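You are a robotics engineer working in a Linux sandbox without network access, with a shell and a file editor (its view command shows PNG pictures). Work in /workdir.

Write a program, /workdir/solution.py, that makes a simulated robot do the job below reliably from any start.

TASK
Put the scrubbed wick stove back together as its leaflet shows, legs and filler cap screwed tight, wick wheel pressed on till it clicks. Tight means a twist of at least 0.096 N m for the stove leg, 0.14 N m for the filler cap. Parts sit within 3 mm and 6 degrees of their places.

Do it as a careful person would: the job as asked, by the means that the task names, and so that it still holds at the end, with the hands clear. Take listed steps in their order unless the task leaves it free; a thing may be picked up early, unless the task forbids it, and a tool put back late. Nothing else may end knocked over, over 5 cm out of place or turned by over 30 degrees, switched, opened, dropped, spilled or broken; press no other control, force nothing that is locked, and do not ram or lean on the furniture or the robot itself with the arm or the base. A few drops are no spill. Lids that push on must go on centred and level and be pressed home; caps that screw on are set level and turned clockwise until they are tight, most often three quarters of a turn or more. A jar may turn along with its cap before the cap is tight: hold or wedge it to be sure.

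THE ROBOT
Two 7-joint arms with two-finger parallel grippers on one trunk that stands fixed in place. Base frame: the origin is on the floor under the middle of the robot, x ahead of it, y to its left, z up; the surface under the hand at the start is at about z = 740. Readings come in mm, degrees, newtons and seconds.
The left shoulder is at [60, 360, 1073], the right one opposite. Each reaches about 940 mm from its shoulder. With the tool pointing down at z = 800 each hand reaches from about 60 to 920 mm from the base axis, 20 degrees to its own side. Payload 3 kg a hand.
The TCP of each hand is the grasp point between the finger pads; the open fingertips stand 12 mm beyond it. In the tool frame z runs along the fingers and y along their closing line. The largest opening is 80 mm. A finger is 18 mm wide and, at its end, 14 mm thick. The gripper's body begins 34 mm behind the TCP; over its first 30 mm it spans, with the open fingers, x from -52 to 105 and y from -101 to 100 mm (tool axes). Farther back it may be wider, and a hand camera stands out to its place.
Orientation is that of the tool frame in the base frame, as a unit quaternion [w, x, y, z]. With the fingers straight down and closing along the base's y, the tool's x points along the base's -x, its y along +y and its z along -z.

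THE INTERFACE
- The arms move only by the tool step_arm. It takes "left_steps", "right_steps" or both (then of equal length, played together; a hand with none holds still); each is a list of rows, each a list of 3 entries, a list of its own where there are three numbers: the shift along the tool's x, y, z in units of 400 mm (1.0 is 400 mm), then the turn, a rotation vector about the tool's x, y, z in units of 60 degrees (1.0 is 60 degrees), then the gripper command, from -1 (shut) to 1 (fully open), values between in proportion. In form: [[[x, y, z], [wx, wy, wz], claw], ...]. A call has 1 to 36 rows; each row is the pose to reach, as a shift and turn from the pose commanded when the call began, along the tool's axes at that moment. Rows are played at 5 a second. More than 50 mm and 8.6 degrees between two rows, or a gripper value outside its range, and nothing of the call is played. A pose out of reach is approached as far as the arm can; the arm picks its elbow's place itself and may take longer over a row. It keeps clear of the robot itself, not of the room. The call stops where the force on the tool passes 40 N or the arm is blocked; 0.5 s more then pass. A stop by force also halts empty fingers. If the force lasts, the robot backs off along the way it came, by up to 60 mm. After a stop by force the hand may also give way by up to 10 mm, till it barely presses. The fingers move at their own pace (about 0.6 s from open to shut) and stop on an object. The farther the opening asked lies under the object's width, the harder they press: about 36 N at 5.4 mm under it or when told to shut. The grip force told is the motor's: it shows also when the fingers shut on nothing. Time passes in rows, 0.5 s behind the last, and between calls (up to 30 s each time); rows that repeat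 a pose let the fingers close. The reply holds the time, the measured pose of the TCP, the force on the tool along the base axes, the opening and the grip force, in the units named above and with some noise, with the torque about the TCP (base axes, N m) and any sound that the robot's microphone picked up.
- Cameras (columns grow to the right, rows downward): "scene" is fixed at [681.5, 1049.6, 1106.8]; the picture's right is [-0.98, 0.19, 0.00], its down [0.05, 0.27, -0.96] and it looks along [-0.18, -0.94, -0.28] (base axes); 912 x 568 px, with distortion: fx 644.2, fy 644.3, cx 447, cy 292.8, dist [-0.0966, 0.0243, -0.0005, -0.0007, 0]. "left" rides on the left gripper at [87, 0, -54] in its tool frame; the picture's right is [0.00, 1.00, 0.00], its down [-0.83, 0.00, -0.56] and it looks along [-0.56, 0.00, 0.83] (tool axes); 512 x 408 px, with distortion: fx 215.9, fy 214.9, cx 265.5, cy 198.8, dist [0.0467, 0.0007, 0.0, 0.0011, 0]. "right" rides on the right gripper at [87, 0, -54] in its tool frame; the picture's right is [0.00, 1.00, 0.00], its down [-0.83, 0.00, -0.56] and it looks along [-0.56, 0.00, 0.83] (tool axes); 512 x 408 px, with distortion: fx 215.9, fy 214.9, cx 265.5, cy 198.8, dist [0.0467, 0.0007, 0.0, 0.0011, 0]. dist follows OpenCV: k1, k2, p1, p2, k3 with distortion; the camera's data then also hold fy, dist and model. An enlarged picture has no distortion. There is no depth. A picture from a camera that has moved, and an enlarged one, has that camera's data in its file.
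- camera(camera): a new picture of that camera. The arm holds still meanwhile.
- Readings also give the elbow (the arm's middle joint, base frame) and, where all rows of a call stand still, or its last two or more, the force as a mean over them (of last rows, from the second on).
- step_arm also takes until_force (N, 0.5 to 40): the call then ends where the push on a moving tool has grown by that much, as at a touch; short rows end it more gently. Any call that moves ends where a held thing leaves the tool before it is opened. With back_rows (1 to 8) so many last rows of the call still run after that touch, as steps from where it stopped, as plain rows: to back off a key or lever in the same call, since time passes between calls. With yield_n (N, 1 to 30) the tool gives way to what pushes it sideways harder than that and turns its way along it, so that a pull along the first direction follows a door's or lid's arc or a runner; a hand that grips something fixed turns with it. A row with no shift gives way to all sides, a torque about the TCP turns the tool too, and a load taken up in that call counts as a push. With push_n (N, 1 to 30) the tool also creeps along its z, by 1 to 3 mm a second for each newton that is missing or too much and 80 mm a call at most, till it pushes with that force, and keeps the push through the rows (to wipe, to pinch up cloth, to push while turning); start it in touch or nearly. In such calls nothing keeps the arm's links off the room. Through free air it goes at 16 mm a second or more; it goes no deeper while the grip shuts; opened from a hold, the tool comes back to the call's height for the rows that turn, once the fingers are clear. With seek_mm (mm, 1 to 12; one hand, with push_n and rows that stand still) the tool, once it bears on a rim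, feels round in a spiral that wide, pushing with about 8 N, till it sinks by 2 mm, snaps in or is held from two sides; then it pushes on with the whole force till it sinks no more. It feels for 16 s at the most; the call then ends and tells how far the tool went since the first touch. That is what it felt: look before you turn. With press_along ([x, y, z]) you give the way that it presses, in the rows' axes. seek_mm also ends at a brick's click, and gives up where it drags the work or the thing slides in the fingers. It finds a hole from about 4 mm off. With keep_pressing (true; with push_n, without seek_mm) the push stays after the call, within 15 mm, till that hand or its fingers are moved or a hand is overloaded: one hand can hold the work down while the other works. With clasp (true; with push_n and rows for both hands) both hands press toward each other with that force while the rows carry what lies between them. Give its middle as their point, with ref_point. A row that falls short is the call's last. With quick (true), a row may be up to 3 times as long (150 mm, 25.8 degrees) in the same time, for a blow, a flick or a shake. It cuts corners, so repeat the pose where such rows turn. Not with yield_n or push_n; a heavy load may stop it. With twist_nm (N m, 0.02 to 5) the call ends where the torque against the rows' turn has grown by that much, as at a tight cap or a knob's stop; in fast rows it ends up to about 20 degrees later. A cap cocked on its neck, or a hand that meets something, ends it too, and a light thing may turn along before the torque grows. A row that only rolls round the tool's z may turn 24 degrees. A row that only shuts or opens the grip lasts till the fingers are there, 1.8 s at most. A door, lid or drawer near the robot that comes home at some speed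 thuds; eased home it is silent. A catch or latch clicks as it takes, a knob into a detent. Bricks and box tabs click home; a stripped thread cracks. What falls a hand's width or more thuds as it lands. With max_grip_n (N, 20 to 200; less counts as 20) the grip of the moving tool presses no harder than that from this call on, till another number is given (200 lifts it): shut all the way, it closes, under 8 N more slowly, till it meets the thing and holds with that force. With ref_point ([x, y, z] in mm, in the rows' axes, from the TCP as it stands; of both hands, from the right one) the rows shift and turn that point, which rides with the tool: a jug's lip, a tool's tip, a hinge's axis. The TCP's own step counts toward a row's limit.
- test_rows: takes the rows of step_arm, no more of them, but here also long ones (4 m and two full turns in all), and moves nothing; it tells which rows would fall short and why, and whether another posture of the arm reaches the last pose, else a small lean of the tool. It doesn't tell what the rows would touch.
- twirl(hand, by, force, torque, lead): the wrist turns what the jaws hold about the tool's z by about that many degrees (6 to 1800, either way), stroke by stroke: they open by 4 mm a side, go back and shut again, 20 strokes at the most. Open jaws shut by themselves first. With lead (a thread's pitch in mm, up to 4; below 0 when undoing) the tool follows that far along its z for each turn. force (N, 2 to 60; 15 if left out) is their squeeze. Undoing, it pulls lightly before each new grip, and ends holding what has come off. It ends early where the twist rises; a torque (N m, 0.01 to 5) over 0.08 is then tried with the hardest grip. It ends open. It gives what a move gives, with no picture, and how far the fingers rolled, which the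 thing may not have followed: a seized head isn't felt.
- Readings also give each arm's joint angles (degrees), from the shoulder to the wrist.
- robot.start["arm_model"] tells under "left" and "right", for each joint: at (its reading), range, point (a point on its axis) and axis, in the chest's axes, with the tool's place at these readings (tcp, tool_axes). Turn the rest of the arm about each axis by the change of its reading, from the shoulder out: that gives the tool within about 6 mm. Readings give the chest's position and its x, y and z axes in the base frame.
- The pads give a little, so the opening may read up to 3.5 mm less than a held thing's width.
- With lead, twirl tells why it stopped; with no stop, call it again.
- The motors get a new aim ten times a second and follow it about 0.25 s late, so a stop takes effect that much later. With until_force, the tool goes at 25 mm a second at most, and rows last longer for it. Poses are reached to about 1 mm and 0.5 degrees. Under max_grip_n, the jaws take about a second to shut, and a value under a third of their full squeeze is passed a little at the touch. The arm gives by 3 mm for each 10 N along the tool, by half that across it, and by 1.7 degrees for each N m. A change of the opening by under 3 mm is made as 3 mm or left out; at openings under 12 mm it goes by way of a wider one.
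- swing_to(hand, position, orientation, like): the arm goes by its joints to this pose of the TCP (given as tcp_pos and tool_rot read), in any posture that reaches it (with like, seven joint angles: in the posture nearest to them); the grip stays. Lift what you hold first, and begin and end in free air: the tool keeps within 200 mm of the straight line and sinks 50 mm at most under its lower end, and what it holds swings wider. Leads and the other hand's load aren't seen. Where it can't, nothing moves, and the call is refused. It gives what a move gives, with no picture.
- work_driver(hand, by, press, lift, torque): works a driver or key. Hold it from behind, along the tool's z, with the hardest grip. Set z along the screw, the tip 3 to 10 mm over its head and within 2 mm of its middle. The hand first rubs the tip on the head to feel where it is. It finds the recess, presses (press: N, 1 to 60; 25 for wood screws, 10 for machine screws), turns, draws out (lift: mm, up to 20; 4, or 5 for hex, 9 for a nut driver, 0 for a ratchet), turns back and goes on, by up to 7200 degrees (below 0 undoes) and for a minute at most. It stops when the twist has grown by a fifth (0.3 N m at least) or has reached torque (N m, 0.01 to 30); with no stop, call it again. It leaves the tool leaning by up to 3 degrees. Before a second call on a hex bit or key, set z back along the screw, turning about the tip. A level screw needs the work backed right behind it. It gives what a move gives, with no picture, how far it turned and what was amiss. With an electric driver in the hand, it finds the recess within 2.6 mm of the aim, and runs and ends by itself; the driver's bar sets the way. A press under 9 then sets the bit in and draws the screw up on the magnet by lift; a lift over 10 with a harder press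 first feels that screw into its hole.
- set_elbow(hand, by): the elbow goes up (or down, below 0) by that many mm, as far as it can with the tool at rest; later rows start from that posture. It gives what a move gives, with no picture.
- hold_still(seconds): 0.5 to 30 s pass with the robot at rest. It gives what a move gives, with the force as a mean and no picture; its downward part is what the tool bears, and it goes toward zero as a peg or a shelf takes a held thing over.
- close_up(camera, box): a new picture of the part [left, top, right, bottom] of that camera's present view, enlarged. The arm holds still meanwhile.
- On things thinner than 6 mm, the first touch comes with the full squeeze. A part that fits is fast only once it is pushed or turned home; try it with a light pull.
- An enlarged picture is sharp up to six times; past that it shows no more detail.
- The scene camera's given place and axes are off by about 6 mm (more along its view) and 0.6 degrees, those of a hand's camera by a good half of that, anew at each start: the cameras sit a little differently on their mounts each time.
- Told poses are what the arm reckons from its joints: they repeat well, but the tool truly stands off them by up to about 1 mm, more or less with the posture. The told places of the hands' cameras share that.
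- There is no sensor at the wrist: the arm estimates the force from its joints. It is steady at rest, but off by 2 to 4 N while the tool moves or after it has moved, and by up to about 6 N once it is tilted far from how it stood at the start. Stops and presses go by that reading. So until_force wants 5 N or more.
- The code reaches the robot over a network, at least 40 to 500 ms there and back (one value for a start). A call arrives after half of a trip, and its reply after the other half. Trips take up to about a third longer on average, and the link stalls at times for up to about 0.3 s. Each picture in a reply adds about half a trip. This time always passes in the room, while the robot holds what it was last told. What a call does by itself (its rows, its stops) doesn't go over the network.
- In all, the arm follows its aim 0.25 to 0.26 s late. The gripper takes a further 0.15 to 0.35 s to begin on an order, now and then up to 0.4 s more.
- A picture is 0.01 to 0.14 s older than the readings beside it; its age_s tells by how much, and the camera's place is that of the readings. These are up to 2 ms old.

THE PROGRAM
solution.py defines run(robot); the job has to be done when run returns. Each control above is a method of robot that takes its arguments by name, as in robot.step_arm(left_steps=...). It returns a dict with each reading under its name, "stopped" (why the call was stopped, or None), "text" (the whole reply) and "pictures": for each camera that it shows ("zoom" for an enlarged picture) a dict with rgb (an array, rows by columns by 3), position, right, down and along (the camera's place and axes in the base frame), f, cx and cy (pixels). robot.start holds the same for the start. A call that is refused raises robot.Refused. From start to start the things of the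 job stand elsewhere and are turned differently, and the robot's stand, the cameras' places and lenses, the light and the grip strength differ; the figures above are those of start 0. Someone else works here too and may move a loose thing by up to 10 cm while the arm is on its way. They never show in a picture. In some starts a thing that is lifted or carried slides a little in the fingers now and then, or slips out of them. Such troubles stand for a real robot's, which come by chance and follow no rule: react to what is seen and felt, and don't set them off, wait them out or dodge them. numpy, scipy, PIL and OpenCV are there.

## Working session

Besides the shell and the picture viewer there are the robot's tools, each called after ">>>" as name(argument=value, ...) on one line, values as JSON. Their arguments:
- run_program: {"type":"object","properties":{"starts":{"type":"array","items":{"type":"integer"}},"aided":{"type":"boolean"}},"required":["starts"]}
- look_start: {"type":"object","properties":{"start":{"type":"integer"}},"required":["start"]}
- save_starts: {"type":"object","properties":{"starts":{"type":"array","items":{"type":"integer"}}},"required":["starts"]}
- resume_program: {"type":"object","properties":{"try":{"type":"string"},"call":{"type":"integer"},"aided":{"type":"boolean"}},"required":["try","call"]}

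Start 0 reads:
t: 0.0
left_tcp_pos: [526.9, 359.6, 1039.3]
left_tool_rot: [0.0, 0.0, 1.0, 0.0]
left_contact_force: [0.0, 0.0, 0.0]
left_moment: [0.0, 0.0, 0.0]
left_gripper_width: 79.9
left_grasp_force: 0.1
left_joint angles: [-1.2, -11.6, 1.2, 136.6, 0.3, 55.0, -0.1]
left_elbow: [77.0, 358.9, 1399.1]
right_tcp_pos: [614.4, -117.8, 1055.4]
right_tool_rot: [0.0, -0.001, 1.0, 0.0]
right_contact_force: [0.0, 0.0, 0.0]
right_moment: [0.0, 0.0, 0.0]
right_gripper_width: 79.9
right_grasp_force: 0.2
right_joint angles: [17.9, 10.5, 6.1, 107.3, -1.3, 62.2, 24.4]
right_elbow: [189.1, -309.1, 1369.0]
chest position: [-0.0, 0.0, 1073.0]
chest axes: [[1.0, 0.0004, 0.0], [-0.0004, 1.0, 0.0], [0.0, 0.0, 1.0]]
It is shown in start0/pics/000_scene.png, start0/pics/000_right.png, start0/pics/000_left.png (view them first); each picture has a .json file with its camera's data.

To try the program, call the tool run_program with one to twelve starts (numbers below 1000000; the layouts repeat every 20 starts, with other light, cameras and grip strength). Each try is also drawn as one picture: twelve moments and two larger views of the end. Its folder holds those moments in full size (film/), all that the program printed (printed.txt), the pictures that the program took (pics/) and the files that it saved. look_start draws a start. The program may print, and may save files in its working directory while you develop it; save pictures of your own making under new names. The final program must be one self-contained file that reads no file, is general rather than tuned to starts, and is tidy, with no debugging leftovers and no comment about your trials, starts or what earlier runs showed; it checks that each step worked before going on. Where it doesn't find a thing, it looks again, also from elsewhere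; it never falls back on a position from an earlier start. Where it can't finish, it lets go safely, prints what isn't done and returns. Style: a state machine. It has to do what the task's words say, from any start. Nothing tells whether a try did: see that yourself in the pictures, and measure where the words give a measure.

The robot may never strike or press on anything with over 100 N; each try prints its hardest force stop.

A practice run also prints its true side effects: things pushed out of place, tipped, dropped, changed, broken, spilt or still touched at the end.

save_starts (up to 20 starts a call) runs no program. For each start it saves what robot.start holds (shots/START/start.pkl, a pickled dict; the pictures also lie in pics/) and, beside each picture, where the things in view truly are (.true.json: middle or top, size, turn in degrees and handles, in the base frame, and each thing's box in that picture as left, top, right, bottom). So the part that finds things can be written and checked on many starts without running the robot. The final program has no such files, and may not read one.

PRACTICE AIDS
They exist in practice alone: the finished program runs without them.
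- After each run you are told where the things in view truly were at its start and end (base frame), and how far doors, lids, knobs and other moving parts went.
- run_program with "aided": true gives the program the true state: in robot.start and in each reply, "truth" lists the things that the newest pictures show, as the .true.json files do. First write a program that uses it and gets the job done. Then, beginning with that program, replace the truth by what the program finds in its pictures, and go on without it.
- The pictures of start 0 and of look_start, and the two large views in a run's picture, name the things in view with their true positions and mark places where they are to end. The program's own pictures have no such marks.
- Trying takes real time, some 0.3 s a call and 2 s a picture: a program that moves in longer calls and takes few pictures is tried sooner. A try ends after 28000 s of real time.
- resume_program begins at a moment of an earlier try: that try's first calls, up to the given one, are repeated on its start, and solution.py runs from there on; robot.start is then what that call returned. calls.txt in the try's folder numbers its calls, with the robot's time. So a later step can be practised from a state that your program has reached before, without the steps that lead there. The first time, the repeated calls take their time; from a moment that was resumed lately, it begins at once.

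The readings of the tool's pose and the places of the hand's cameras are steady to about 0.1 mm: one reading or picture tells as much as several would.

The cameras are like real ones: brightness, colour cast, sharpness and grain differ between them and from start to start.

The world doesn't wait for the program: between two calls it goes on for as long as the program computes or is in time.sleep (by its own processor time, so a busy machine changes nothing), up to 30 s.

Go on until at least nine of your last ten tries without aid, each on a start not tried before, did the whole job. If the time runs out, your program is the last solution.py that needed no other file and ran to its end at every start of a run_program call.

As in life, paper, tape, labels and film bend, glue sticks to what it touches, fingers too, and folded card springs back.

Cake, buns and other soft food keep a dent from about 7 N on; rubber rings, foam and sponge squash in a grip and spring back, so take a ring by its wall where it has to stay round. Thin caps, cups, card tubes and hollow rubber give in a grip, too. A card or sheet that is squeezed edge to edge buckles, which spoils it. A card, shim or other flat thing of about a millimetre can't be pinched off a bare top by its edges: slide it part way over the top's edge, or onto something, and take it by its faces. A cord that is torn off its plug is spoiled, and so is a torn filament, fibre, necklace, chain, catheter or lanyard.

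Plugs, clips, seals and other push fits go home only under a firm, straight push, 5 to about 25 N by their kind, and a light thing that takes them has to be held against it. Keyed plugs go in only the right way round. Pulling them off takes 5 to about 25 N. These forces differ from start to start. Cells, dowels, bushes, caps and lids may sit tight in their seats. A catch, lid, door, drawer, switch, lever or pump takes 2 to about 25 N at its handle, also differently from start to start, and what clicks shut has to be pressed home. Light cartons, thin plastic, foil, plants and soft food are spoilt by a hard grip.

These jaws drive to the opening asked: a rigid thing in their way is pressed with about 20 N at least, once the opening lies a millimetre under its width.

```bash
cd /workdir; ls -laR . | head -50; cat start0/pics/*.json; nproc; free -g; python3 -c "import cv2, scipy, numpy; print(cv2.__version__, scipy.__version__, numpy.__version__)"
```

```text
.:
total 16
drwxr-xr-x  4 agent agent 4096 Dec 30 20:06 .
drwxr-xr-x 22 root  root  4096 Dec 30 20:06 ..
drwxr-xr-x  2 agent agent 4096 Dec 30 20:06 pics
drwxr-xr-x  3 agent agent 4096 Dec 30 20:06 start0

./pics:
total 8
drwxr-xr-x 2 agent agent 4096 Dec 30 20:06 .
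drwxr-xr-x 4 agent agent 4096 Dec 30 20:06 ..

./start0:
total 12
drwxr-xr-x 3 agent agent 4096 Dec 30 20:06 .
drwxr-xr-x 4 agent agent 4096 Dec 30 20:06 ..
drwxr-xr-x 2 agent agent 4096 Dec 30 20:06 pics

./start0/pics:
total 1296
drwxr-xr-x 2 agent agent   4096 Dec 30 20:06 .
drwxr-xr-x 3 agent agent   4096 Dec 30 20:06 ..
-rw-r--r-- 1 agent agent    267 Jan  1  1970 000_left.json
-rw-r--r-- 1 agent agent 293874 Jan  1  1970 000_left.png
-rw-r--r-- 1 agent agent    266 Jan  1  1970 000_right.json
-rw-r--r-- 1 agent agent 280370 Jan  1  1970 000_right.png
-rw-r--r-- 1 agent agent    275 Jan  1  1970 000_scene.json
-rw-r--r-- 1 agent agent 727329 Jan  1  1970 000_scene.png
{"position": [438.6, 359.5, 1093.2], "right": [0.0002, 1.0, 0.0017], "down": [0.8273, -0.0011, 0.5616], "along": [0.5616, 0.0013, -0.8274], "f": 215.9, "cx": 265.5, "cy": 198.8, "fy": 214.9, "dist": [0.0467, 0.0007, 0.0, 0.0011, 0], "model": "radial", "age_s": 0.098}{"position": [527.7, -117.7, 1109.3], "right": [-0.0009, 1.0, 0.0013], "down": [0.827, 0.0001, 0.5622], "along": [0.5622, 0.0016, -0.827], "f": 215.9, "cx": 265.5, "cy": 198.8, "fy": 214.9, "dist": [0.0467, 0.0007, 0.0, 0.0011, 0], "model": "radial", "age_s": 0.127}{"position": [681.5, 1049.6, 1106.8], "right": [-0.9815, 0.1916, 0.0], "down": [0.0527, 0.27, -0.9614], "along": [-0.1842, -0.9436, -0.2751], "f": 644.2, "cx": 447.0, "cy": 292.8, "fy": 644.3, "dist": [-0.0966, 0.0243, -0.0005, -0.0007, 0], "model": "radial", "age_s": 0.102}2
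               total        used        free      shared  buff/cache   available
Mem:               3           0           3           0           0           3
Swap:              0           0           0
4.12.0 1.16.1 2.3.5
```

View /workdir/start0/pics/000_scene.png

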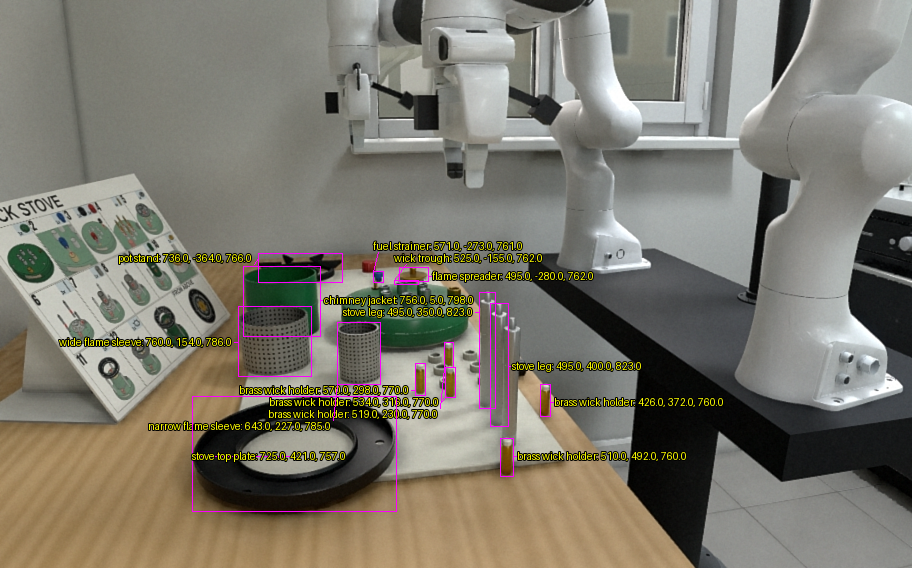

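View /workdir/start0/pics/000_right.png

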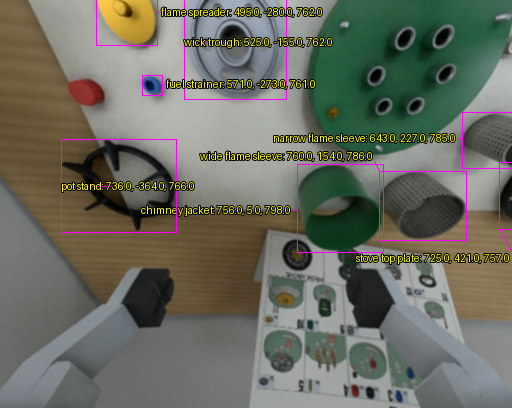

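View /workdir/start0/pics/000_left.png

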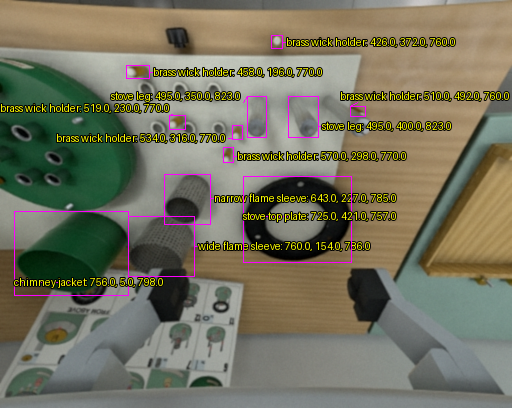

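>>> save_starts(starts=[0,1,2,3,4,5,6,7,8,9,10,11,12,13,14,15,16,17,18,19])

```text
shots/0: start.pkl, pics/000_scene.true.json, pics/000_right.true.json, pics/000_left.true.json
shots/1: start.pkl, pics/000_scene.true.json, pics/000_right.true.json, pics/000_left.true.json
shots/2: start.pkl, pics/000_scene.true.json, pics/000_right.true.json, pics/000_left.true.json
shots/3: start.pkl, pics/000_scene.true.json, pics/000_right.true.json, pics/000_left.true.json
shots/4: start.pkl, pics/000_scene.true.json, pics/000_right.true.json, pics/000_left.true.json
shots/5: start.pkl, pics/000_scene.true.json, pics/000_right.true.json, pics/000_left.true.json
shots/6: start.pkl, pics/000_scene.true.json, pics/000_right.true.json, pics/000_left.true.json
shots/7: start.pkl, pics/000_scene.true.json, pics/000_right.true.json, pics/000_left.true.json
shots/8: start.pkl, pics/000_scene.true.json, pics/000_right.true.json, pics/000_left.true.json
shots/9: start.pkl, pics/000_scene.true.json, pics/000_right.true.json, pics/000_left.true.json
shots/10: start.pkl, pics/000_scene.true.json, pics/000_right.true.json, pics/000_left.true.json
shots/11: start.pkl, pics/000_scene.true.json, pics/000_right.true.json, pics/000_left.true.json
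shots/12: start.pkl, pics/000_scene.true.json, pics/000_right.true.json, pics/000_left.true.json
shots/13: start.pkl, pics/000_scene.true.json, pics/000_right.true.json, pics/000_left.true.json
shots/14: start.pkl, pics/000_scene.true.json, pics/000_right.true.json, pics/000_left.true.json
shots/15: start.pkl, pics/000_scene.true.json, pics/000_right.true.json, pics/000_left.true.json
shots/16: start.pkl, pics/000_scene.true.json, pics/000_right.true.json, pics/000_left.true.json
shots/17: start.pkl, pics/000_scene.true.json, pics/000_right.true.json, pics/000_left.true.json
shots/18: start.pkl, pics/000_scene.true.json, pics/000_right.true.json, pics/000_left.true.json
shots/19: start.pkl, pics/000_scene.true.json, pics/000_right.true.json, pics/000_left.true.json
```

>>> look_start(start=1)

```text
t: 0.0
left_tcp_pos: [540.9, 248.7, 1040.3]
left_tool_rot: [0.0, 0.0, 1.0, 0.0]
left_contact_force: [0.0, 0.0, 0.0]
left_moment: [0.0, 0.0, 0.0]
left_gripper_width: 80.0
left_grasp_force: 0.1
left_joint angles: [6.5, -7.2, 6.4, 131.6, 1.0, 55.6, 12.3]
left_elbow: [101.1, 346.1, 1397.0]
right_tcp_pos: [498.6, -233.3, 1090.1]
right_tool_rot: [0.0, -0.001, 1.0, 0.0]
right_contact_force: [0.0, 0.0, 0.0]
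right_moment: [0.0, 0.0, 0.0]
right_gripper_width: 80.0
right_grasp_force: 0.1
right_joint angles: [6.7, -16.7, 8.8, 133.7, 2.8, 62.8, 13.7]
right_elbow: [46.0, -349.0, 1399.1]
chest position: [0.0, -0.0, 1073.1]
chest axes: [[1.0, 0.0, 0.0], [0.0, 1.0, 0.0], [0.0, 0.0, 1.0]]
pictures: runs/002_start1/pics/000_scene.png, runs/002_start1/pics/000_right.png, runs/002_start1/pics/000_left.png
```

```bash
cd /workdir; ls -R shots/0 runs; for f in shots/0/pics/*.true.json; do echo $f; python3 -c "
import json,sys
d=json.load(open('$f'))
print(type(d))
for t in (d if isinstance(d,list) else d.items()): print(t)
"; done; python3 -c "
import pickle
d=pickle.load(open('shots/0/start.pkl','rb'))
for k,v in d.items():
    if k=='pictures':
        for c,p in v.items(): print(c,{a:(b if a!='rgb' else b.shape) for a,b in p.items()})
    else: print(k,':',v)
"
```

```text
runs:
002_start1

runs/002_start1:
pics

runs/002_start1/pics:
000_left.json
000_left.png
000_right.json
000_right.png
000_scene.json
000_scene.png

shots/0:
pics
start.pkl

shots/0/pics:
000_left.json
000_left.png
000_left.true.json
000_right.json
000_right.png
000_right.true.json
000_scene.json
000_scene.png
000_scene.true.json
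shots/0/pics/000_left.true.json
<class 'dict'>
('time_s', 0.0)
('things', [{'name': 'brass wick holder', 'centre': [534.0, 316.0, 770.0], 'size': [12.0, 12.0, 40.0], 'yaw': -107.0, 'tilt': 0, 'foot_top_z': [750.0, 790.0], 'box': [232, 125, 242, 139]}, {'name': 'brass wick holder', 'centre': [570.0, 298.0, 770.0], 'size': [12.0, 12.0, 40.0], 'yaw': 176.0, 'tilt': 0, 'foot_top_z': [750.0, 790.0], 'box': [223, 147, 233, 162]}, {'name': 'brass wick holder', 'centre': [510.0, 492.0, 760.0], 'size': [12.0, 12.0, 40.0], 'yaw': -1.0, 'tilt': 0, 'foot_top_z': [740.0, 780.0], 'box': [350, 106, 365, 116]}, {'name': 'brass wick holder', 'centre': [458.0, 196.0, 770.0], 'size': [12.0, 12.0, 40.0], 'yaw': 116.0, 'tilt': 0, 'foot_top_z': [750.0, 790.0], 'box': [126, 65, 149, 78]}, {'name': 'brass wick holder', 'centre': [426.0, 372.0, 760.0], 'size': [12.0, 12.0, 40.0], 'yaw': 0.0, 'tilt': 0, 'foot_top_z': [740.0, 780.0], 'box': [271, 35, 282, 48]}, {'name': 'brass wick holder', 'centre': [519.0, 230.0, 770.0], 'size': [12.0, 12.0, 40.0], 'yaw': -107.0, 'tilt': 0, 'foot_top_z': [750.0, 790.0], 'box': [169, 115, 185, 129]}, {'name': 'wick trough', 'centre': [525.0, -155.0, 762.0], 'size': [129.0, 129.0, 24.0], 'yaw': -90.0, 'tilt': 0, 'foot_top_z': [750.0, 774.0]}, {'name': 'narrow flame sleeve', 'centre': [643.0, 227.0, 785.0], 'size': [57.0, 57.0, 70.0], 'yaw': -118.0, 'tilt': 0, 'foot_top_z': [750.0, 820.0], 'box': [164, 174, 210, 224]}, {'name': 'wide flame sleeve', 'centre': [760.0, 154.0, 786.0], 'size': [98.0, 98.0, 72.0], 'yaw': -113.0, 'tilt': 0, 'foot_top_z': [750.0, 822.0], 'box': [128, 216, 194, 276]}, {'name': 'chimney jacket', 'centre': [756.0, 5.0, 798.0], 'size': [119.0, 119.0, 96.0], 'yaw': 93.0, 'tilt': 0, 'foot_top_z': [750.0, 846.0], 'box': [14, 211, 128, 295]}, {'name':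 'flame spreader', 'centre': [495.0, -280.0, 762.0], 'size': [62.0, 62.0, 25.0], 'yaw': -90.0, 'tilt': 0, 'foot_top_z': [750.0, 775.0]}, {'name': 'stove top plate', 'centre': [725.0, 421.0, 757.0], 'size': [215.0, 215.0, 15.0], 'yaw': 89.0, 'tilt': 0, 'foot_top_z': [750.0, 765.0], 'box': [243, 176, 351, 262]}, {'name': 'pot stand', 'centre': [736.0, -364.0, 766.0], 'size': [184.0, 162.0, 32.0], 'yaw': -4.0, 'tilt': 0, 'foot_top_z': [750.0, 782.0]}, {'name': 'fuel strainer', 'centre': [571.0, -273.0, 761.0], 'size': [22.0, 21.0, 22.0], 'yaw': -128.0, 'tilt': 0, 'foot_top_z': [750.0, 771.0]}, {'name': 'stove leg', 'centre': [495.0, 350.0, 823.0], 'size': [18.0, 18.0, 146.0], 'yaw': -90.0, 'tilt': 0, 'foot_top_z': [750.0, 896.0], 'box': [247, 96, 266, 137]}, {'name': 'stove leg', 'centre': [495.0, 400.0, 823.0], 'size': [18.0, 18.0, 146.0], 'yaw': -90.0, 'tilt': 0, 'foot_top_z': [750.0, 896.0], 'box': [288, 96, 318, 137]}])
shots/0/pics/000_right.true.json
<class 'dict'>
('time_s', 0.0)
('things', [{'name': 'brass wick holder', 'centre': [534.0, 316.0, 770.0], 'size': [12.0, 12.0, 40.0], 'yaw': -107.0, 'tilt': 0, 'foot_top_z': [750.0, 790.0]}, {'name': 'brass wick holder', 'centre': [570.0, 298.0, 770.0], 'size': [12.0, 12.0, 40.0], 'yaw': 176.0, 'tilt': 0, 'foot_top_z': [750.0, 790.0]}, {'name': 'brass wick holder', 'centre': [510.0, 492.0, 760.0], 'size': [12.0, 12.0, 40.0], 'yaw': -1.0, 'tilt': 0, 'foot_top_z': [740.0, 780.0]}, {'name': 'brass wick holder', 'centre': [458.0, 196.0, 770.0], 'size': [12.0, 12.0, 40.0], 'yaw': 116.0, 'tilt': 0, 'foot_top_z': [750.0, 790.0]}, {'name': 'brass wick holder', 'centre': [426.0, 372.0, 760.0], 'size': [12.0, 12.0, 40.0], 'yaw': 0.0, 'tilt': 0, 'foot_top_z': [740.0, 780.0]}, {'name': 'brass wick holder', 'centre': [519.0, 230.0, 770.0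], 'size': [12.0, 12.0, 40.0], 'yaw': -107.0, 'tilt': 0, 'foot_top_z': [750.0, 790.0]}, {'name': 'wick trough', 'centre': [525.0, -155.0, 762.0], 'size': [129.0, 129.0, 24.0], 'yaw': -90.0, 'tilt': 0, 'foot_top_z': [750.0, 774.0], 'box': [184, -13, 286, 99]}, {'name': 'narrow flame sleeve', 'centre': [643.0, 227.0, 785.0], 'size': [57.0, 57.0, 70.0], 'yaw': -118.0, 'tilt': 0, 'foot_top_z': [750.0, 820.0], 'box': [462, 112, 539, 168]}, {'name': 'wide flame sleeve', 'centre': [760.0, 154.0, 786.0], 'size': [98.0, 98.0, 72.0], 'yaw': -113.0, 'tilt': 0, 'foot_top_z': [750.0, 822.0], 'box': [379, 171, 466, 240]}, {'name': 'chimney jacket', 'centre': [756.0, 5.0, 798.0], 'size': [119.0, 119.0, 96.0], 'yaw': 93.0, 'tilt': 0, 'foot_top_z': [750.0, 846.0], 'box': [297, 164, 383, 252]}, {'name': 'flame spreader', 'centre': [495.0, -280.0, 762.0], 'size': [62.0, 62.0, 25.0], 'yaw': -90.0, 'tilt': 0, 'foot_top_z': [750.0, 775.0], 'box': [96, -17, 157, 45]}, {'name': 'stove top plate', 'centre': [725.0, 421.0, 757.0], 'size': [215.0, 215.0, 15.0], 'yaw': 89.0, 'tilt': 0, 'foot_top_z': [750.0, 765.0], 'box': [499, 162, 537, 229]}, {'name': 'pot stand', 'centre': [736.0, -364.0, 766.0], 'size': [184.0, 162.0, 32.0], 'yaw': -4.0, 'tilt': 0, 'foot_top_z': [750.0, 782.0], 'box': [61, 139, 176, 232]}, {'name': 'fuel strainer', 'centre': [571.0, -273.0, 761.0], 'size': [22.0, 21.0, 22.0], 'yaw': -128.0, 'tilt': 0, 'foot_top_z': [750.0, 771.0], 'box': [142, 75, 162, 95]}, {'name': 'stove leg', 'centre': [495.0, 350.0, 823.0], 'size': [18.0, 18.0, 146.0], 'yaw': -90.0, 'tilt': 0, 'foot_top_z': [750.0, 896.0]}, {'name': 'stove leg', 'centre': [495.0, 400.0, 823.0], 'size': [18.0, 18.0, 146.0], 'yaw': -90.0, 'tilt': 0, 'foot_top_z': [750.0, 896.0]}])
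shots/0/pics/000_scene.true.json
<class 'dict'>
('time_s', 0.0)
('things', [{'name': 'brass wick holder', 'centre': [534.0, 316.0, 770.0], 'size': [12.0, 12.0, 40.0], 'yaw': -107.0, 'tilt': 0, 'foot_top_z': [750.0, 790.0], 'box': [445, 367, 455, 397]}, {'name': 'brass wick holder', 'centre': [570.0, 298.0, 770.0], 'size': [12.0, 12.0, 40.0], 'yaw': 176.0, 'tilt': 0, 'foot_top_z': [750.0, 790.0], 'box': [415, 363, 425, 395]}, {'name': 'brass wick holder', 'centre': [510.0, 492.0, 760.0], 'size': [12.0, 12.0, 40.0], 'yaw': -1.0, 'tilt': 0, 'foot_top_z': [740.0, 780.0], 'box': [500, 438, 513, 476]}, {'name': 'brass wick holder', 'centre': [458.0, 196.0, 770.0], 'size': [12.0, 12.0, 40.0], 'yaw': 116.0, 'tilt': 0, 'foot_top_z': [750.0, 790.0]}, {'name': 'brass wick holder', 'centre': [426.0, 372.0, 760.0], 'size': [12.0, 12.0, 40.0], 'yaw': 0.0, 'tilt': 0, 'foot_top_z': [740.0, 780.0], 'box': [540, 384, 550, 416]}, {'name': 'brass wick holder', 'centre': [519.0, 230.0, 770.0], 'size': [12.0, 12.0, 40.0], 'yaw': -107.0, 'tilt': 0, 'foot_top_z': [750.0, 790.0], 'box': [444, 342, 453, 367]}, {'name': 'wick trough', 'centre': [525.0, -155.0, 762.0], 'size': [129.0, 129.0, 24.0], 'yaw': -90.0, 'tilt': 0, 'foot_top_z': [750.0, 774.0], 'box': [394, 280, 418, 284]}, {'name': 'narrow flame sleeve', 'centre': [643.0, 227.0, 785.0], 'size': [57.0, 57.0, 70.0], 'yaw': -118.0, 'tilt': 0, 'foot_top_z': [750.0, 820.0], 'box': [337, 322, 380, 384]}, {'name': 'wide flame sleeve', 'centre': [760.0, 154.0, 786.0], 'size': [98.0, 98.0, 72.0], 'yaw': -113.0, 'tilt': 0, 'foot_top_z': [750.0, 822.0], 'box': [238, 306, 311, 376]}, {'name': 'chimney jacket', 'centre': [756.0, 5.0, 798.0], 'size': [119.0, 119.0, 96.0], 'yaw': 93.0, 'tilt': 0, 'foot_top_z': [750.0, 846.0], 'box': [243, 266, 320, 336]},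 {'name': 'flame spreader', 'centre': [495.0, -280.0, 762.0], 'size': [62.0, 62.0, 25.0], 'yaw': -90.0, 'tilt': 0, 'foot_top_z': [750.0, 775.0], 'box': [399, 267, 428, 281]}, {'name': 'stove top plate', 'centre': [725.0, 421.0, 757.0], 'size': [215.0, 215.0, 15.0], 'yaw': 89.0, 'tilt': 0, 'foot_top_z': [750.0, 765.0], 'box': [192, 396, 396, 511]}, {'name': 'pot stand', 'centre': [736.0, -364.0, 766.0], 'size': [184.0, 162.0, 32.0], 'yaw': -4.0, 'tilt': 0, 'foot_top_z': [750.0, 782.0], 'box': [258, 253, 342, 282]}, {'name': 'fuel strainer', 'centre': [571.0, -273.0, 761.0], 'size': [22.0, 21.0, 22.0], 'yaw': -128.0, 'tilt': 0, 'foot_top_z': [750.0, 771.0], 'box': [373, 271, 383, 282]}, {'name': 'stove leg', 'centre': [495.0, 350.0, 823.0], 'size': [18.0, 18.0, 146.0], 'yaw': -90.0, 'tilt': 0, 'foot_top_z': [750.0, 896.0], 'box': [479, 292, 495, 408]}, {'name': 'stove leg', 'centre': [495.0, 400.0, 823.0], 'size': [18.0, 18.0, 146.0], 'yaw': -90.0, 'tilt': 0, 'foot_top_z': [750.0, 896.0], 'box': [490, 303, 508, 426]}])
stopped : None
text : t: 0.0
left_tcp_pos: [526.9, 359.6, 1039.3]
left_tool_rot: [0.0, 0.0, 1.0, 0.0]
left_contact_force: [0.0, 0.0, 0.0]
left_moment: [0.0, 0.0, 0.0]
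left_gripper_width: 79.9
left_grasp_force: 0.1
left_joint angles: [-1.2, -11.6, 1.2, 136.6, 0.3, 55.0, -0.1]
left_elbow: [77.0, 358.9, 1399.1]
right_tcp_pos: [614.4, -117.8, 1055.4]
right_tool_rot: [0.0, -0.001, 1.0, 0.0]
right_contact_force: [0.0, 0.0, 0.0]
right_moment: [0.0, 0.0, 0.0]
right_gripper_width: 79.9
right_grasp_force: 0.2
right_joint angles: [17.9, 10.5, 6.1, 107.3, -1.3, 62.2, 24.4]
right_elbow: [189.1, -309.1, 1369.0]
chest position: [-0.0, 0.0, 1073.0]
chest axes: [[1.0, 0.0004, 0.0], [-0.0004, 1.0, 0.0], [0.0, 0.0, 1.0]]
t : 0.0
left_tcp_pos : [526.9, 359.6, 1039.3]
left_tool_rot : [0.0, 0.0, 1.0, 0.0]
left_contact_force : [0.0, 0.0, 0.0]
left_moment : [0.0, 0.0, 0.0]
left_gripper_width : 79.9
left_grasp_force : 0.1
left_joint angles : [-1.2, -11.6, 1.2, 136.6, 0.3, 55.0, -0.1]
left_elbow : [77.0, 358.9, 1399.1]
right_tcp_pos : [614.4, -117.8, 1055.4]
right_tool_rot : [0.0, -0.001, 1.0, 0.0]
right_contact_force : [0.0, 0.0, 0.0]
right_moment : [0.0, 0.0, 0.0]
right_gripper_width : 79.9
right_grasp_force : 0.2
right_joint angles : [17.9, 10.5, 6.1, 107.3, -1.3, 62.2, 24.4]
right_elbow : [189.1, -309.1, 1369.0]
chest position : [-0.0, 0.0, 1073.0]
chest axes : [[1.0, 0.0004, 0.0], [-0.0004, 1.0, 0.0], [0.0, 0.0, 1.0]]
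scene {'position': array([ 681.5, 1049.6, 1106.8]), 'right': array([-0.9815,  0.1916,  0.    ]), 'down': array([ 0.0527,  0.27  , -0.9614]), 'along': array([-0.1842, -0.9436, -0.2751]), 'f': 644.2, 'cx': 447.0, 'cy': 292.8, 'fy': 644.3, 'dist': array([-0.0966,  0.0243, -0.0005, -0.0007,  0.    ]), 'model': 'radial', 'age_s': 0.102, 'rgb': (568, 912, 3)}
right {'position': array([ 527.7, -117.7, 1109.3]), 'right': array([-9.0e-04,  1.0e+00,  1.3e-03]), 'down': array([8.270e-01, 1.000e-04, 5.622e-01]), 'along': array([ 0.5622,  0.0016, -0.827 ]), 'f': 215.9, 'cx': 265.5, 'cy': 198.8, 'fy': 214.9, 'dist': array([0.0467, 0.0007, 0.    , 0.0011, 0.    ]), 'model': 'radial', 'age_s': 0.127, 'rgb': (408, 512, 3)}
left {'position': array([ 438.6,  359.5, 1093.2]), 'right': array([2.0e-04, 1.0e+00, 1.7e-03]), 'down': array([ 0.8273, -0.0011,  0.5616]), 'along': array([ 0.5616,  0.0013, -0.8274]), 'f': 215.9, 'cx': 265.5, 'cy': 198.8, 'fy': 214.9, 'dist': array([0.0467, 0.0007, 0.    , 0.0011, 0.    ]), 'model': 'radial', 'age_s': 0.098, 'rgb': (408, 512, 3)}
arm_model : {'left': {'at': [-1.17, -11.6, 1.21, 136.62, 0.3, 54.99, -0.15], 'range': [[-164.0, 164.0], [-99.0, 99.0], [-164.0, 164.0], [6.0, 174.0], [-164.0, 164.0], [-33.0, 179.0], [-209.0, 119.0]], 'point': [[60.0, 360.0, 0.0], [60.0, 360.0, 0.0], [-3.5, 358.7, 309.5], [77.3, 358.6, 326.1], [439.1, 359.2, 173.3], [439.1, 359.2, 173.3], [527.1, 359.4, 66.3]], 'axis': [[0.0, 0.0, -1.0], [-0.0204, 0.9998, 0.0], [0.201, 0.0041, -0.9796], [0.0003, 1.0, 0.0042], [-0.8189, -0.0022, 0.5739], [-0.0027, 1.0, 0.0], [0.0002, 0.0, 1.0]], 'slides': [False, False, False, False, False, False, False], 'tcp': [527.1, 359.4, -33.7], 'tool_axes': [[-1.0, -0.0002, 0.0002], [-0.0002, 1.0, 0.0], [-0.0002, 0.0, -1.0]]}, 'right': {'at': [17.91, 10.55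, 6.05, 107.33, -1.27, 62.18, 24.4], 'range': [[-164.0, 164.0], [-99.0, 99.0], [-164.0, 164.0], [6.0, 174.0], [-164.0, 164.0], [-33.0, 179.0], [-209.0, 119.0]], 'point': [[60.0, -360.0, 0.0], [60.0, -360.0, 0.0], [115.1, -342.2, 310.7], [189.1, -309.1, 295.6], [534.1, -154.3, 189.4], [534.1, -154.3, 189.4], [614.2, -117.9, 82.4]], 'axis': [[0.0, 0.0, 1.0], [-0.3076, 0.9515, 0.0], [0.1742, 0.0563, 0.9831], [-0.4045, 0.9143, 0.0193], [0.8051, 0.366, -0.4667], [-0.414, 0.9103, -0.0003], [0.0002, -0.0002, -1.0]], 'slides': [False, False, False, False, False, False, False], 'tcp': [614.2, -117.9, -17.6], 'tool_axes': [[-1.0, -0.0009, -0.0002], [-0.0009, 1.0, -0.0002], [0.0002, -0.0002, -1.0]]}}
```

View /workdir/runs/002_start1/pics/000_scene.png

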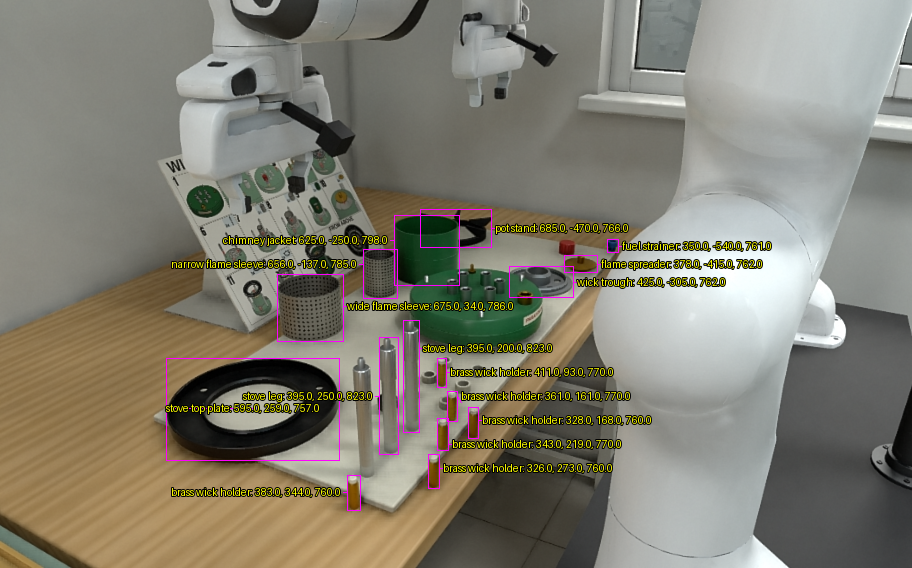

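```bash
cd /workdir; python3 - <<'E'
import json
for s in range(20):
    d=json.load(open(f'shots/{s}/pics/000_scene.true.json'))
    print('---',s, list(d.keys()), len(d['things']))
    print('; '.join(f"{t['name'].split()[-2] if t['name'].endswith('sleeve') and 0 else t['name']} {[int(c) for c in t['centre']]} {int(t['yaw'])}/{t['tilt']}" for t in d['things']))
E
python3 - <<'E'
from PIL import Image
for k in range(2):
    W=Image.new('RGB',(608*3,379*4))
    for i in range(10):
        im=Image.open(f'/workdir/shots/{k*10+i}/pics/000_scene.png').resize((608,379))
        W.paste(im,((i%3)*608,(i//3)*379))
    W.save(f'/tmp/sc{k}.png')
E
```

```text
--- 0 ['time_s', 'things'] 16
brass wick holder [534, 316, 770] -107/0; brass wick holder [570, 298, 770] 176/0; brass wick holder [510, 492, 760] -1/0; brass wick holder [458, 196, 770] 116/0; brass wick holder [426, 372, 760] 0/0; brass wick holder [519, 230, 770] -107/0; wick trough [525, -155, 762] -90/0; narrow flame sleeve [643, 227, 785] -118/0; wide flame sleeve [760, 154, 786] -113/0; chimney jacket [756, 5, 798] 93/0; flame spreader [495, -280, 762] -90/0; stove top plate [725, 421, 757] 89/0; pot stand [736, -364, 766] -4/0; fuel strainer [571, -273, 761] -128/0; stove leg [495, 350, 823] -90/0; stove leg [495, 400, 823] -90/0
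--- 1 ['time_s', 'things'] 16
brass wick holder [328, 168, 760] 158/0; brass wick holder [361, 161, 770] 97/0; brass wick holder [326, 273, 760] -153/0; brass wick holder [343, 219, 770] 47/0; brass wick holder [411, 93, 770] -176/0; brass wick holder [383, 344, 760] -60/0; wick trough [425, -305, 762] -90/0; narrow flame sleeve [656, -137, 785] 8/0; wide flame sleeve [675, 34, 786] -164/0; chimney jacket [625, -250, 798] -90/0; flame spreader [378, -415, 762] -178/0; stove top plate [595, 259, 757] -90/0; pot stand [685, -470, 766] -13/0; fuel strainer [350, -540, 761] 38/0; stove leg [395, 200, 823] -90/0; stove leg [395, 250, 823] -90/0
--- 2 ['time_s', 'things'] 16
brass wick holder [417, 129, 770] 83/0; brass wick holder [446, 70, 770] 176/0; brass wick holder [365, 119, 746] -91/90; brass wick holder [501, 312, 770] -124/0; brass wick holder [394, 209, 770] -47/0; brass wick holder [379, 37, 760] -141/0; wick trough [475, -255, 762] -90/0; narrow flame sleeve [744, -85, 785] 25/0; wide flame sleeve [723, 88, 786] 77/0; chimney jacket [675, -200, 798] -90/0; flame spreader [400, -438, 762] 149/0; stove top plate [639, 284, 757] -179/0; pot stand [672, -434, 766] -9/0; fuel strainer [429, -508, 751] -73/0; stove leg [445, 250, 823] -90/0; stove leg [445, 300, 823] -90/0
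--- 3 ['time_s', 'things'] 16
brass wick holder [373, 123, 770] 14/0; brass wick holder [317, 218, 746] 94/90; brass wick holder [365, 223, 770] -147/0; brass wick holder [353, 166, 770] 52/0; brass wick holder [326, 120, 760] 171/0; brass wick holder [358, 397, 760] 98/0; wick trough [362, -291, 762] 165/0; narrow flame sleeve [623, -52, 785] -144/0; wide flame sleeve [642, 84, 786] 174/0; chimney jacket [648, -220, 798] 70/0; flame spreader [416, -503, 760] 21/23; stove top plate [599, 265, 757] -90/0; pot stand [648, -467, 765] 45/7; fuel strainer [488, -504, 751] -94/0; stove leg [395, 250, 823] -90/0; stove leg [395, 300, 823] -90/0
--- 4 ['time_s', 'things'] 16
brass wick holder [530, 188, 770] 39/0; brass wick holder [582, 188, 770] 168/0; brass wick holder [493, 210, 770] -90/0; brass wick holder [475, 95, 760] -142/0; brass wick holder [607, 114, 770] -136/0; brass wick holder [510, 240, 770] -138/0; wick trough [575, -255, 762] -90/0; narrow flame sleeve [768, -94, 785] 177/0; wide flame sleeve [793, 75, 786] 134/0; chimney jacket [775, -200, 798] -90/0; flame spreader [612, -378, 762] 156/0; stove top plate [754, 301, 757] -77/0; pot stand [799, -405, 766] -71/0; fuel strainer [480, -335, 751] -75/0; stove leg [545, 250, 823] -90/0; stove leg [545, 300, 823] -90/0
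--- 5 ['time_s', 'things'] 16
brass wick holder [679, 271, 770] -165/0; brass wick holder [651, 242, 770] -90/0; brass wick holder [603, 476, 770] -5/0; brass wick holder [630, 191, 770] 127/0; brass wick holder [507, 403, 770] -84/0; brass wick holder [688, 212, 770] -97/0; wick trough [575, -155, 762] -90/0; narrow flame sleeve [868, 19, 781] -87/16; wide flame sleeve [777, 244, 786] -172/0; chimney jacket [795, -100, 798] -94/0; flame spreader [589, -286, 762] 120/0; stove top plate [790, 435, 757] -89/0; pot stand [761, -288, 766] -176/0; fuel strainer [633, -408, 751] 106/0; stove leg [545, 350, 823] -90/0; stove leg [545, 400, 823] -90/0
--- 6 ['time_s', 'things'] 16
brass wick holder [494, 214, 770] 9/0; brass wick holder [482, 417, 770] 174/0; brass wick holder [510, 168, 770] 139/0; brass wick holder [415, 252, 770] 166/0; brass wick holder [481, 304, 770] -11/0; brass wick holder [380, 219, 760] -5/0; wick trough [446, -205, 762] 18/0; narrow flame sleeve [743, -37, 785] 12/0; wide flame sleeve [714, 123, 786] 46/0; chimney jacket [675, -150, 798] -90/0; flame spreader [495, -382, 762] 171/0; stove top plate [615, 416, 757] -89/0; pot stand [642, -422, 766] -87/0; fuel strainer [580, -191, 761] -117/0; stove leg [445, 300, 823] -90/0; stove leg [445, 350, 823] -90/0
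--- 7 ['time_s', 'things'] 16
brass wick holder [378, 177, 760] -127/0; brass wick holder [366, 148, 746] 88/90; brass wick holder [491, 282, 770] -39/0; brass wick holder [474, 339, 770] 164/0; brass wick holder [519, 221, 770] 8/0; brass wick holder [589, 75, 770] -77/0; wick trough [475, -255, 762] -90/0; narrow flame sleeve [698, -60, 785] -90/0; wide flame sleeve [704, 50, 786] 65/0; chimney jacket [731, -188, 798] 5/0; flame spreader [445, -380, 762] -90/0; stove top plate [627, 354, 757] 176/0; pot stand [716, -430, 766] -73/0; fuel strainer [587, -482, 761] 86/0; stove leg [445, 250, 823] -90/0; stove leg [445, 300, 823] -90/0
--- 8 ['time_s', 'things'] 16
brass wick holder [478, 210, 770] 72/0; brass wick holder [379, 319, 760] -173/0; brass wick holder [554, 133, 770] 49/0; brass wick holder [406, 144, 770] -42/0; brass wick holder [405, 261, 770] -145/0; brass wick holder [440, 410, 746] 180/90; wick trough [475, -255, 762] -90/0; narrow flame sleeve [763, -64, 783] 117/21; wide flame sleeve [678, 73, 786] -90/0; chimney jacket [675, -200, 798] -90/0; flame spreader [377, -493, 759] -6/19; stove top plate [632, 267, 757] -90/0; pot stand [701, -436, 766] -58/0; fuel strainer [513, -508, 751] 172/0; stove leg [445, 250, 823] -90/0; stove leg [445, 300, 823] -90/0
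--- 9 ['time_s', 'things'] 16
brass wick holder [409, 206, 770] -119/0; brass wick holder [475, 416, 770] -103/0; brass wick holder [483, 162, 770] 154/0; brass wick holder [493, 318, 770] -14/0; brass wick holder [517, 155, 770] -134/0; brass wick holder [362, 118, 746] 91/90; wick trough [463, -216, 762] -2/0; narrow flame sleeve [687, -35, 785] 26/0; wide flame sleeve [708, 143, 786] -92/0; chimney jacket [703, -151, 798] -5/0; flame spreader [403, -335, 762] -12/0; stove top plate [692, 368, 757] -177/0; pot stand [695, -426, 765] -122/7; fuel strainer [473, -318, 761] -88/0; stove leg [445, 300, 823] -90/0; stove leg [445, 350, 823] -90/0
--- 10 ['time_s', 'things'] 16
brass wick holder [545, 505, 746] 0/90; brass wick holder [427, 317, 760] -110/0; brass wick holder [545, 299, 770] -96/0; brass wick holder [540, 328, 770] -47/0; brass wick holder [446, 195, 770] -33/0; brass wick holder [428, 427, 760] 65/0; wick trough [525, -155, 762] -90/0; narrow flame sleeve [789, 48, 785] 173/0; wide flame sleeve [728, 173, 786] -90/0; chimney jacket [725, -100, 798] -90/0; flame spreader [530, -300, 762] -87/0; stove top plate [702, 360, 757] 100/0; pot stand [788, -311, 766] 37/0; fuel strainer [456, -406, 751] 162/0; stove leg [495, 350, 823] -90/0; stove leg [495, 400, 823] -90/0
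--- 11 ['time_s', 'things'] 16
brass wick holder [343, 332, 770] 155/0; brass wick holder [344, 240, 770] -59/0; brass wick holder [364, 202, 770] 31/0; brass wick holder [454, 195, 770] 54/0; brass wick holder [439, 271, 770] -50/0; brass wick holder [319, 147, 746] 91/90; wick trough [425, -205, 762] -90/0; narrow flame sleeve [612, -35, 785] -13/0; wide flame sleeve [691, 171, 786] -6/0; chimney jacket [571, -196, 798] 85/0; flame spreader [422, -327, 762] -62/0; stove top plate [579, 372, 757] 92/0; pot stand [582, -401, 766] 85/0; fuel strainer [350, -410, 761] -15/0; stove leg [395, 300, 823] -90/0; stove leg [395, 350, 823] -90/0
--- 12 ['time_s', 'things'] 16
brass wick holder [395, 263, 770] 60/0; brass wick holder [405, 331, 770] 39/0; brass wick holder [498, 245, 770] -26/0; brass wick holder [405, 158, 770] 117/0; brass wick holder [507, 170, 770] -128/0; brass wick holder [463, 238, 770] -168/0; wick trough [475, -205, 762] -90/0; narrow flame sleeve [727, -34, 785] 116/0; wide flame sleeve [729, 125, 786] 67/0; chimney jacket [675, -150, 798] -90/0; flame spreader [383, -330, 760] 36/24; stove top plate [632, 317, 757] -90/0; pot stand [686, -406, 766] 27/0; fuel strainer [385, -464, 750] 0/73; stove leg [445, 300, 823] -90/0; stove leg [445, 350, 823] -90/0
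--- 13 ['time_s', 'things'] 16
brass wick holder [491, 156, 770] -34/0; brass wick holder [479, 314, 770] 43/0; brass wick holder [425, 335, 770] 83/0; brass wick holder [363, 331, 770] -108/0; brass wick holder [447, 130, 770] 19/0; brass wick holder [461, 214, 770] 104/0; wick trough [425, -205, 762] -90/0; narrow flame sleeve [651, 17, 785] 160/0; wide flame sleeve [628, 123, 786] -90/0; chimney jacket [625, -150, 798] -90/0; flame spreader [333, -342, 760] 104/25; stove top plate [617, 329, 757] -94/0; pot stand [660, -380, 766] -177/0; fuel strainer [341, -409, 761] -67/0; stove leg [395, 300, 823] -90/0; stove leg [395, 350, 823] -90/0
--- 14 ['time_s', 'things'] 16
brass wick holder [430, 164, 760] 21/0; brass wick holder [484, 317, 770] 7/0; brass wick holder [578, 240, 770] -119/0; brass wick holder [569, 210, 770] -32/0; brass wick holder [526, 491, 760] -25/0; brass wick holder [533, 393, 770] -76/0; wick trough [525, -155, 762] -90/0; narrow flame sleeve [796, 72, 785] -132/0; wide flame sleeve [728, 173, 786] -90/0; chimney jacket [725, -100, 798] -90/0; flame spreader [447, -284, 762] 119/0; stove top plate [720, 436, 757] 129/0; pot stand [693, -329, 766] 94/0; fuel strainer [447, -384, 761] 58/0; stove leg [495, 350, 823] -90/0; stove leg [495, 400, 823] -90/0
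--- 15 ['time_s', 'things'] 16
brass wick holder [497, 180, 770] 166/0; brass wick holder [458, 71, 770] 139/0; brass wick holder [352, 216, 770] -56/0; brass wick holder [539, 125, 770] 74/0; brass wick holder [365, 358, 770] -11/0; brass wick holder [425, 344, 770] 164/0; wick trough [478, -301, 762] 10/0; narrow flame sleeve [617, -75, 785] -40/0; wide flame sleeve [637, 92, 786] 93/0; chimney jacket [625, -200, 798] -90/0; flame spreader [324, -382, 758] 89/17; stove top plate [665, 319, 757] -155/0; pot stand [667, -441, 766] 175/7; fuel strainer [489, -406, 761] -98/0; stove leg [395, 250, 823] -90/0; stove leg [395, 300, 823] -90/0
--- 16 ['time_s', 'things'] 16
brass wick holder [462, 324, 770] 93/0; brass wick holder [446, 119, 770] 52/0; brass wick holder [443, 351, 770] 168/0; brass wick holder [538, 242, 770] -93/0; brass wick holder [419, 259, 746] -79/90; brass wick holder [506, 83, 770] 15/0; wick trough [525, -255, 762] -90/0; narrow flame sleeve [756, -87, 785] -80/0; wide flame sleeve [783, 63, 786] -111/0; chimney jacket [725, -200, 798] -90/0; flame spreader [560, -406, 762] -89/0; stove top plate [685, 309, 757] -83/0; pot stand [776, -408, 766] -89/0; fuel strainer [600, -505, 751] 68/0; stove leg [495, 250, 823] -90/0; stove leg [495, 300, 823] -90/0
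--- 17 ['time_s', 'things'] 16
brass wick holder [513, 372, 770] -3/0; brass wick holder [604, 275, 770] -16/0; brass wick holder [586, 414, 770] -122/0; brass wick holder [513, 187, 770] 121/0; brass wick holder [546, 133, 770] 178/0; brass wick holder [588, 382, 770] -16/0; wick trough [524, -190, 762] 1/0; narrow flame sleeve [772, -21, 785] 20/0; wide flame sleeve [778, 123, 786] -90/0; chimney jacket [775, -150, 798] -90/0; flame spreader [545, -330, 762] -90/0; stove top plate [763, 401, 757] -19/0; pot stand [759, -368, 766] 119/0; fuel strainer [596, -439, 761] -172/0; stove leg [545, 300, 823] -90/0; stove leg [545, 350, 823] -90/0
--- 18 ['time_s', 'things'] 16
brass wick holder [401, 317, 770] 86/0; brass wick holder [507, 188, 770] -65/0; brass wick holder [397, 153, 770] 111/0; brass wick holder [369, 269, 746] -87/90; brass wick holder [587, 164, 770] -21/0; brass wick holder [462, 214, 770] 1/0; wick trough [448, -214, 762] -7/0; narrow flame sleeve [730, 9, 785] 56/0; wide flame sleeve [678, 123, 786] -90/0; chimney jacket [675, -150, 798] -90/0; flame spreader [445, -330, 762] -90/0; stove top plate [632, 317, 757] -90/0; pot stand [670, -427, 766] 38/0; fuel strainer [493, -391, 761] -97/0; stove leg [445, 300, 823] -90/0; stove leg [445, 350, 823] -90/0
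--- 19 ['time_s', 'things'] 16
brass wick holder [359, 231, 770] 174/0; brass wick holder [333, 98, 760] -55/0; brass wick holder [359, 259, 770] 10/0; brass wick holder [317, 382, 746] -89/90; brass wick holder [444, 261, 770] -45/0; brass wick holder [496, 115, 770] 96/0; wick trough [425, -255, 762] -90/0; narrow flame sleeve [697, -54, 785] -139/0; wide flame sleeve [628, 73, 786] -90/0; chimney jacket [651, -201, 798] -157/0; flame spreader [363, -392, 762] 67/0; stove top plate [636, 340, 757] -68/0; pot stand [661, -457, 765] -116/7; fuel strainer [406, -505, 751] 157/0; stove leg [395, 250, 823] -90/0; stove leg [395, 300, 823] -90/0
```

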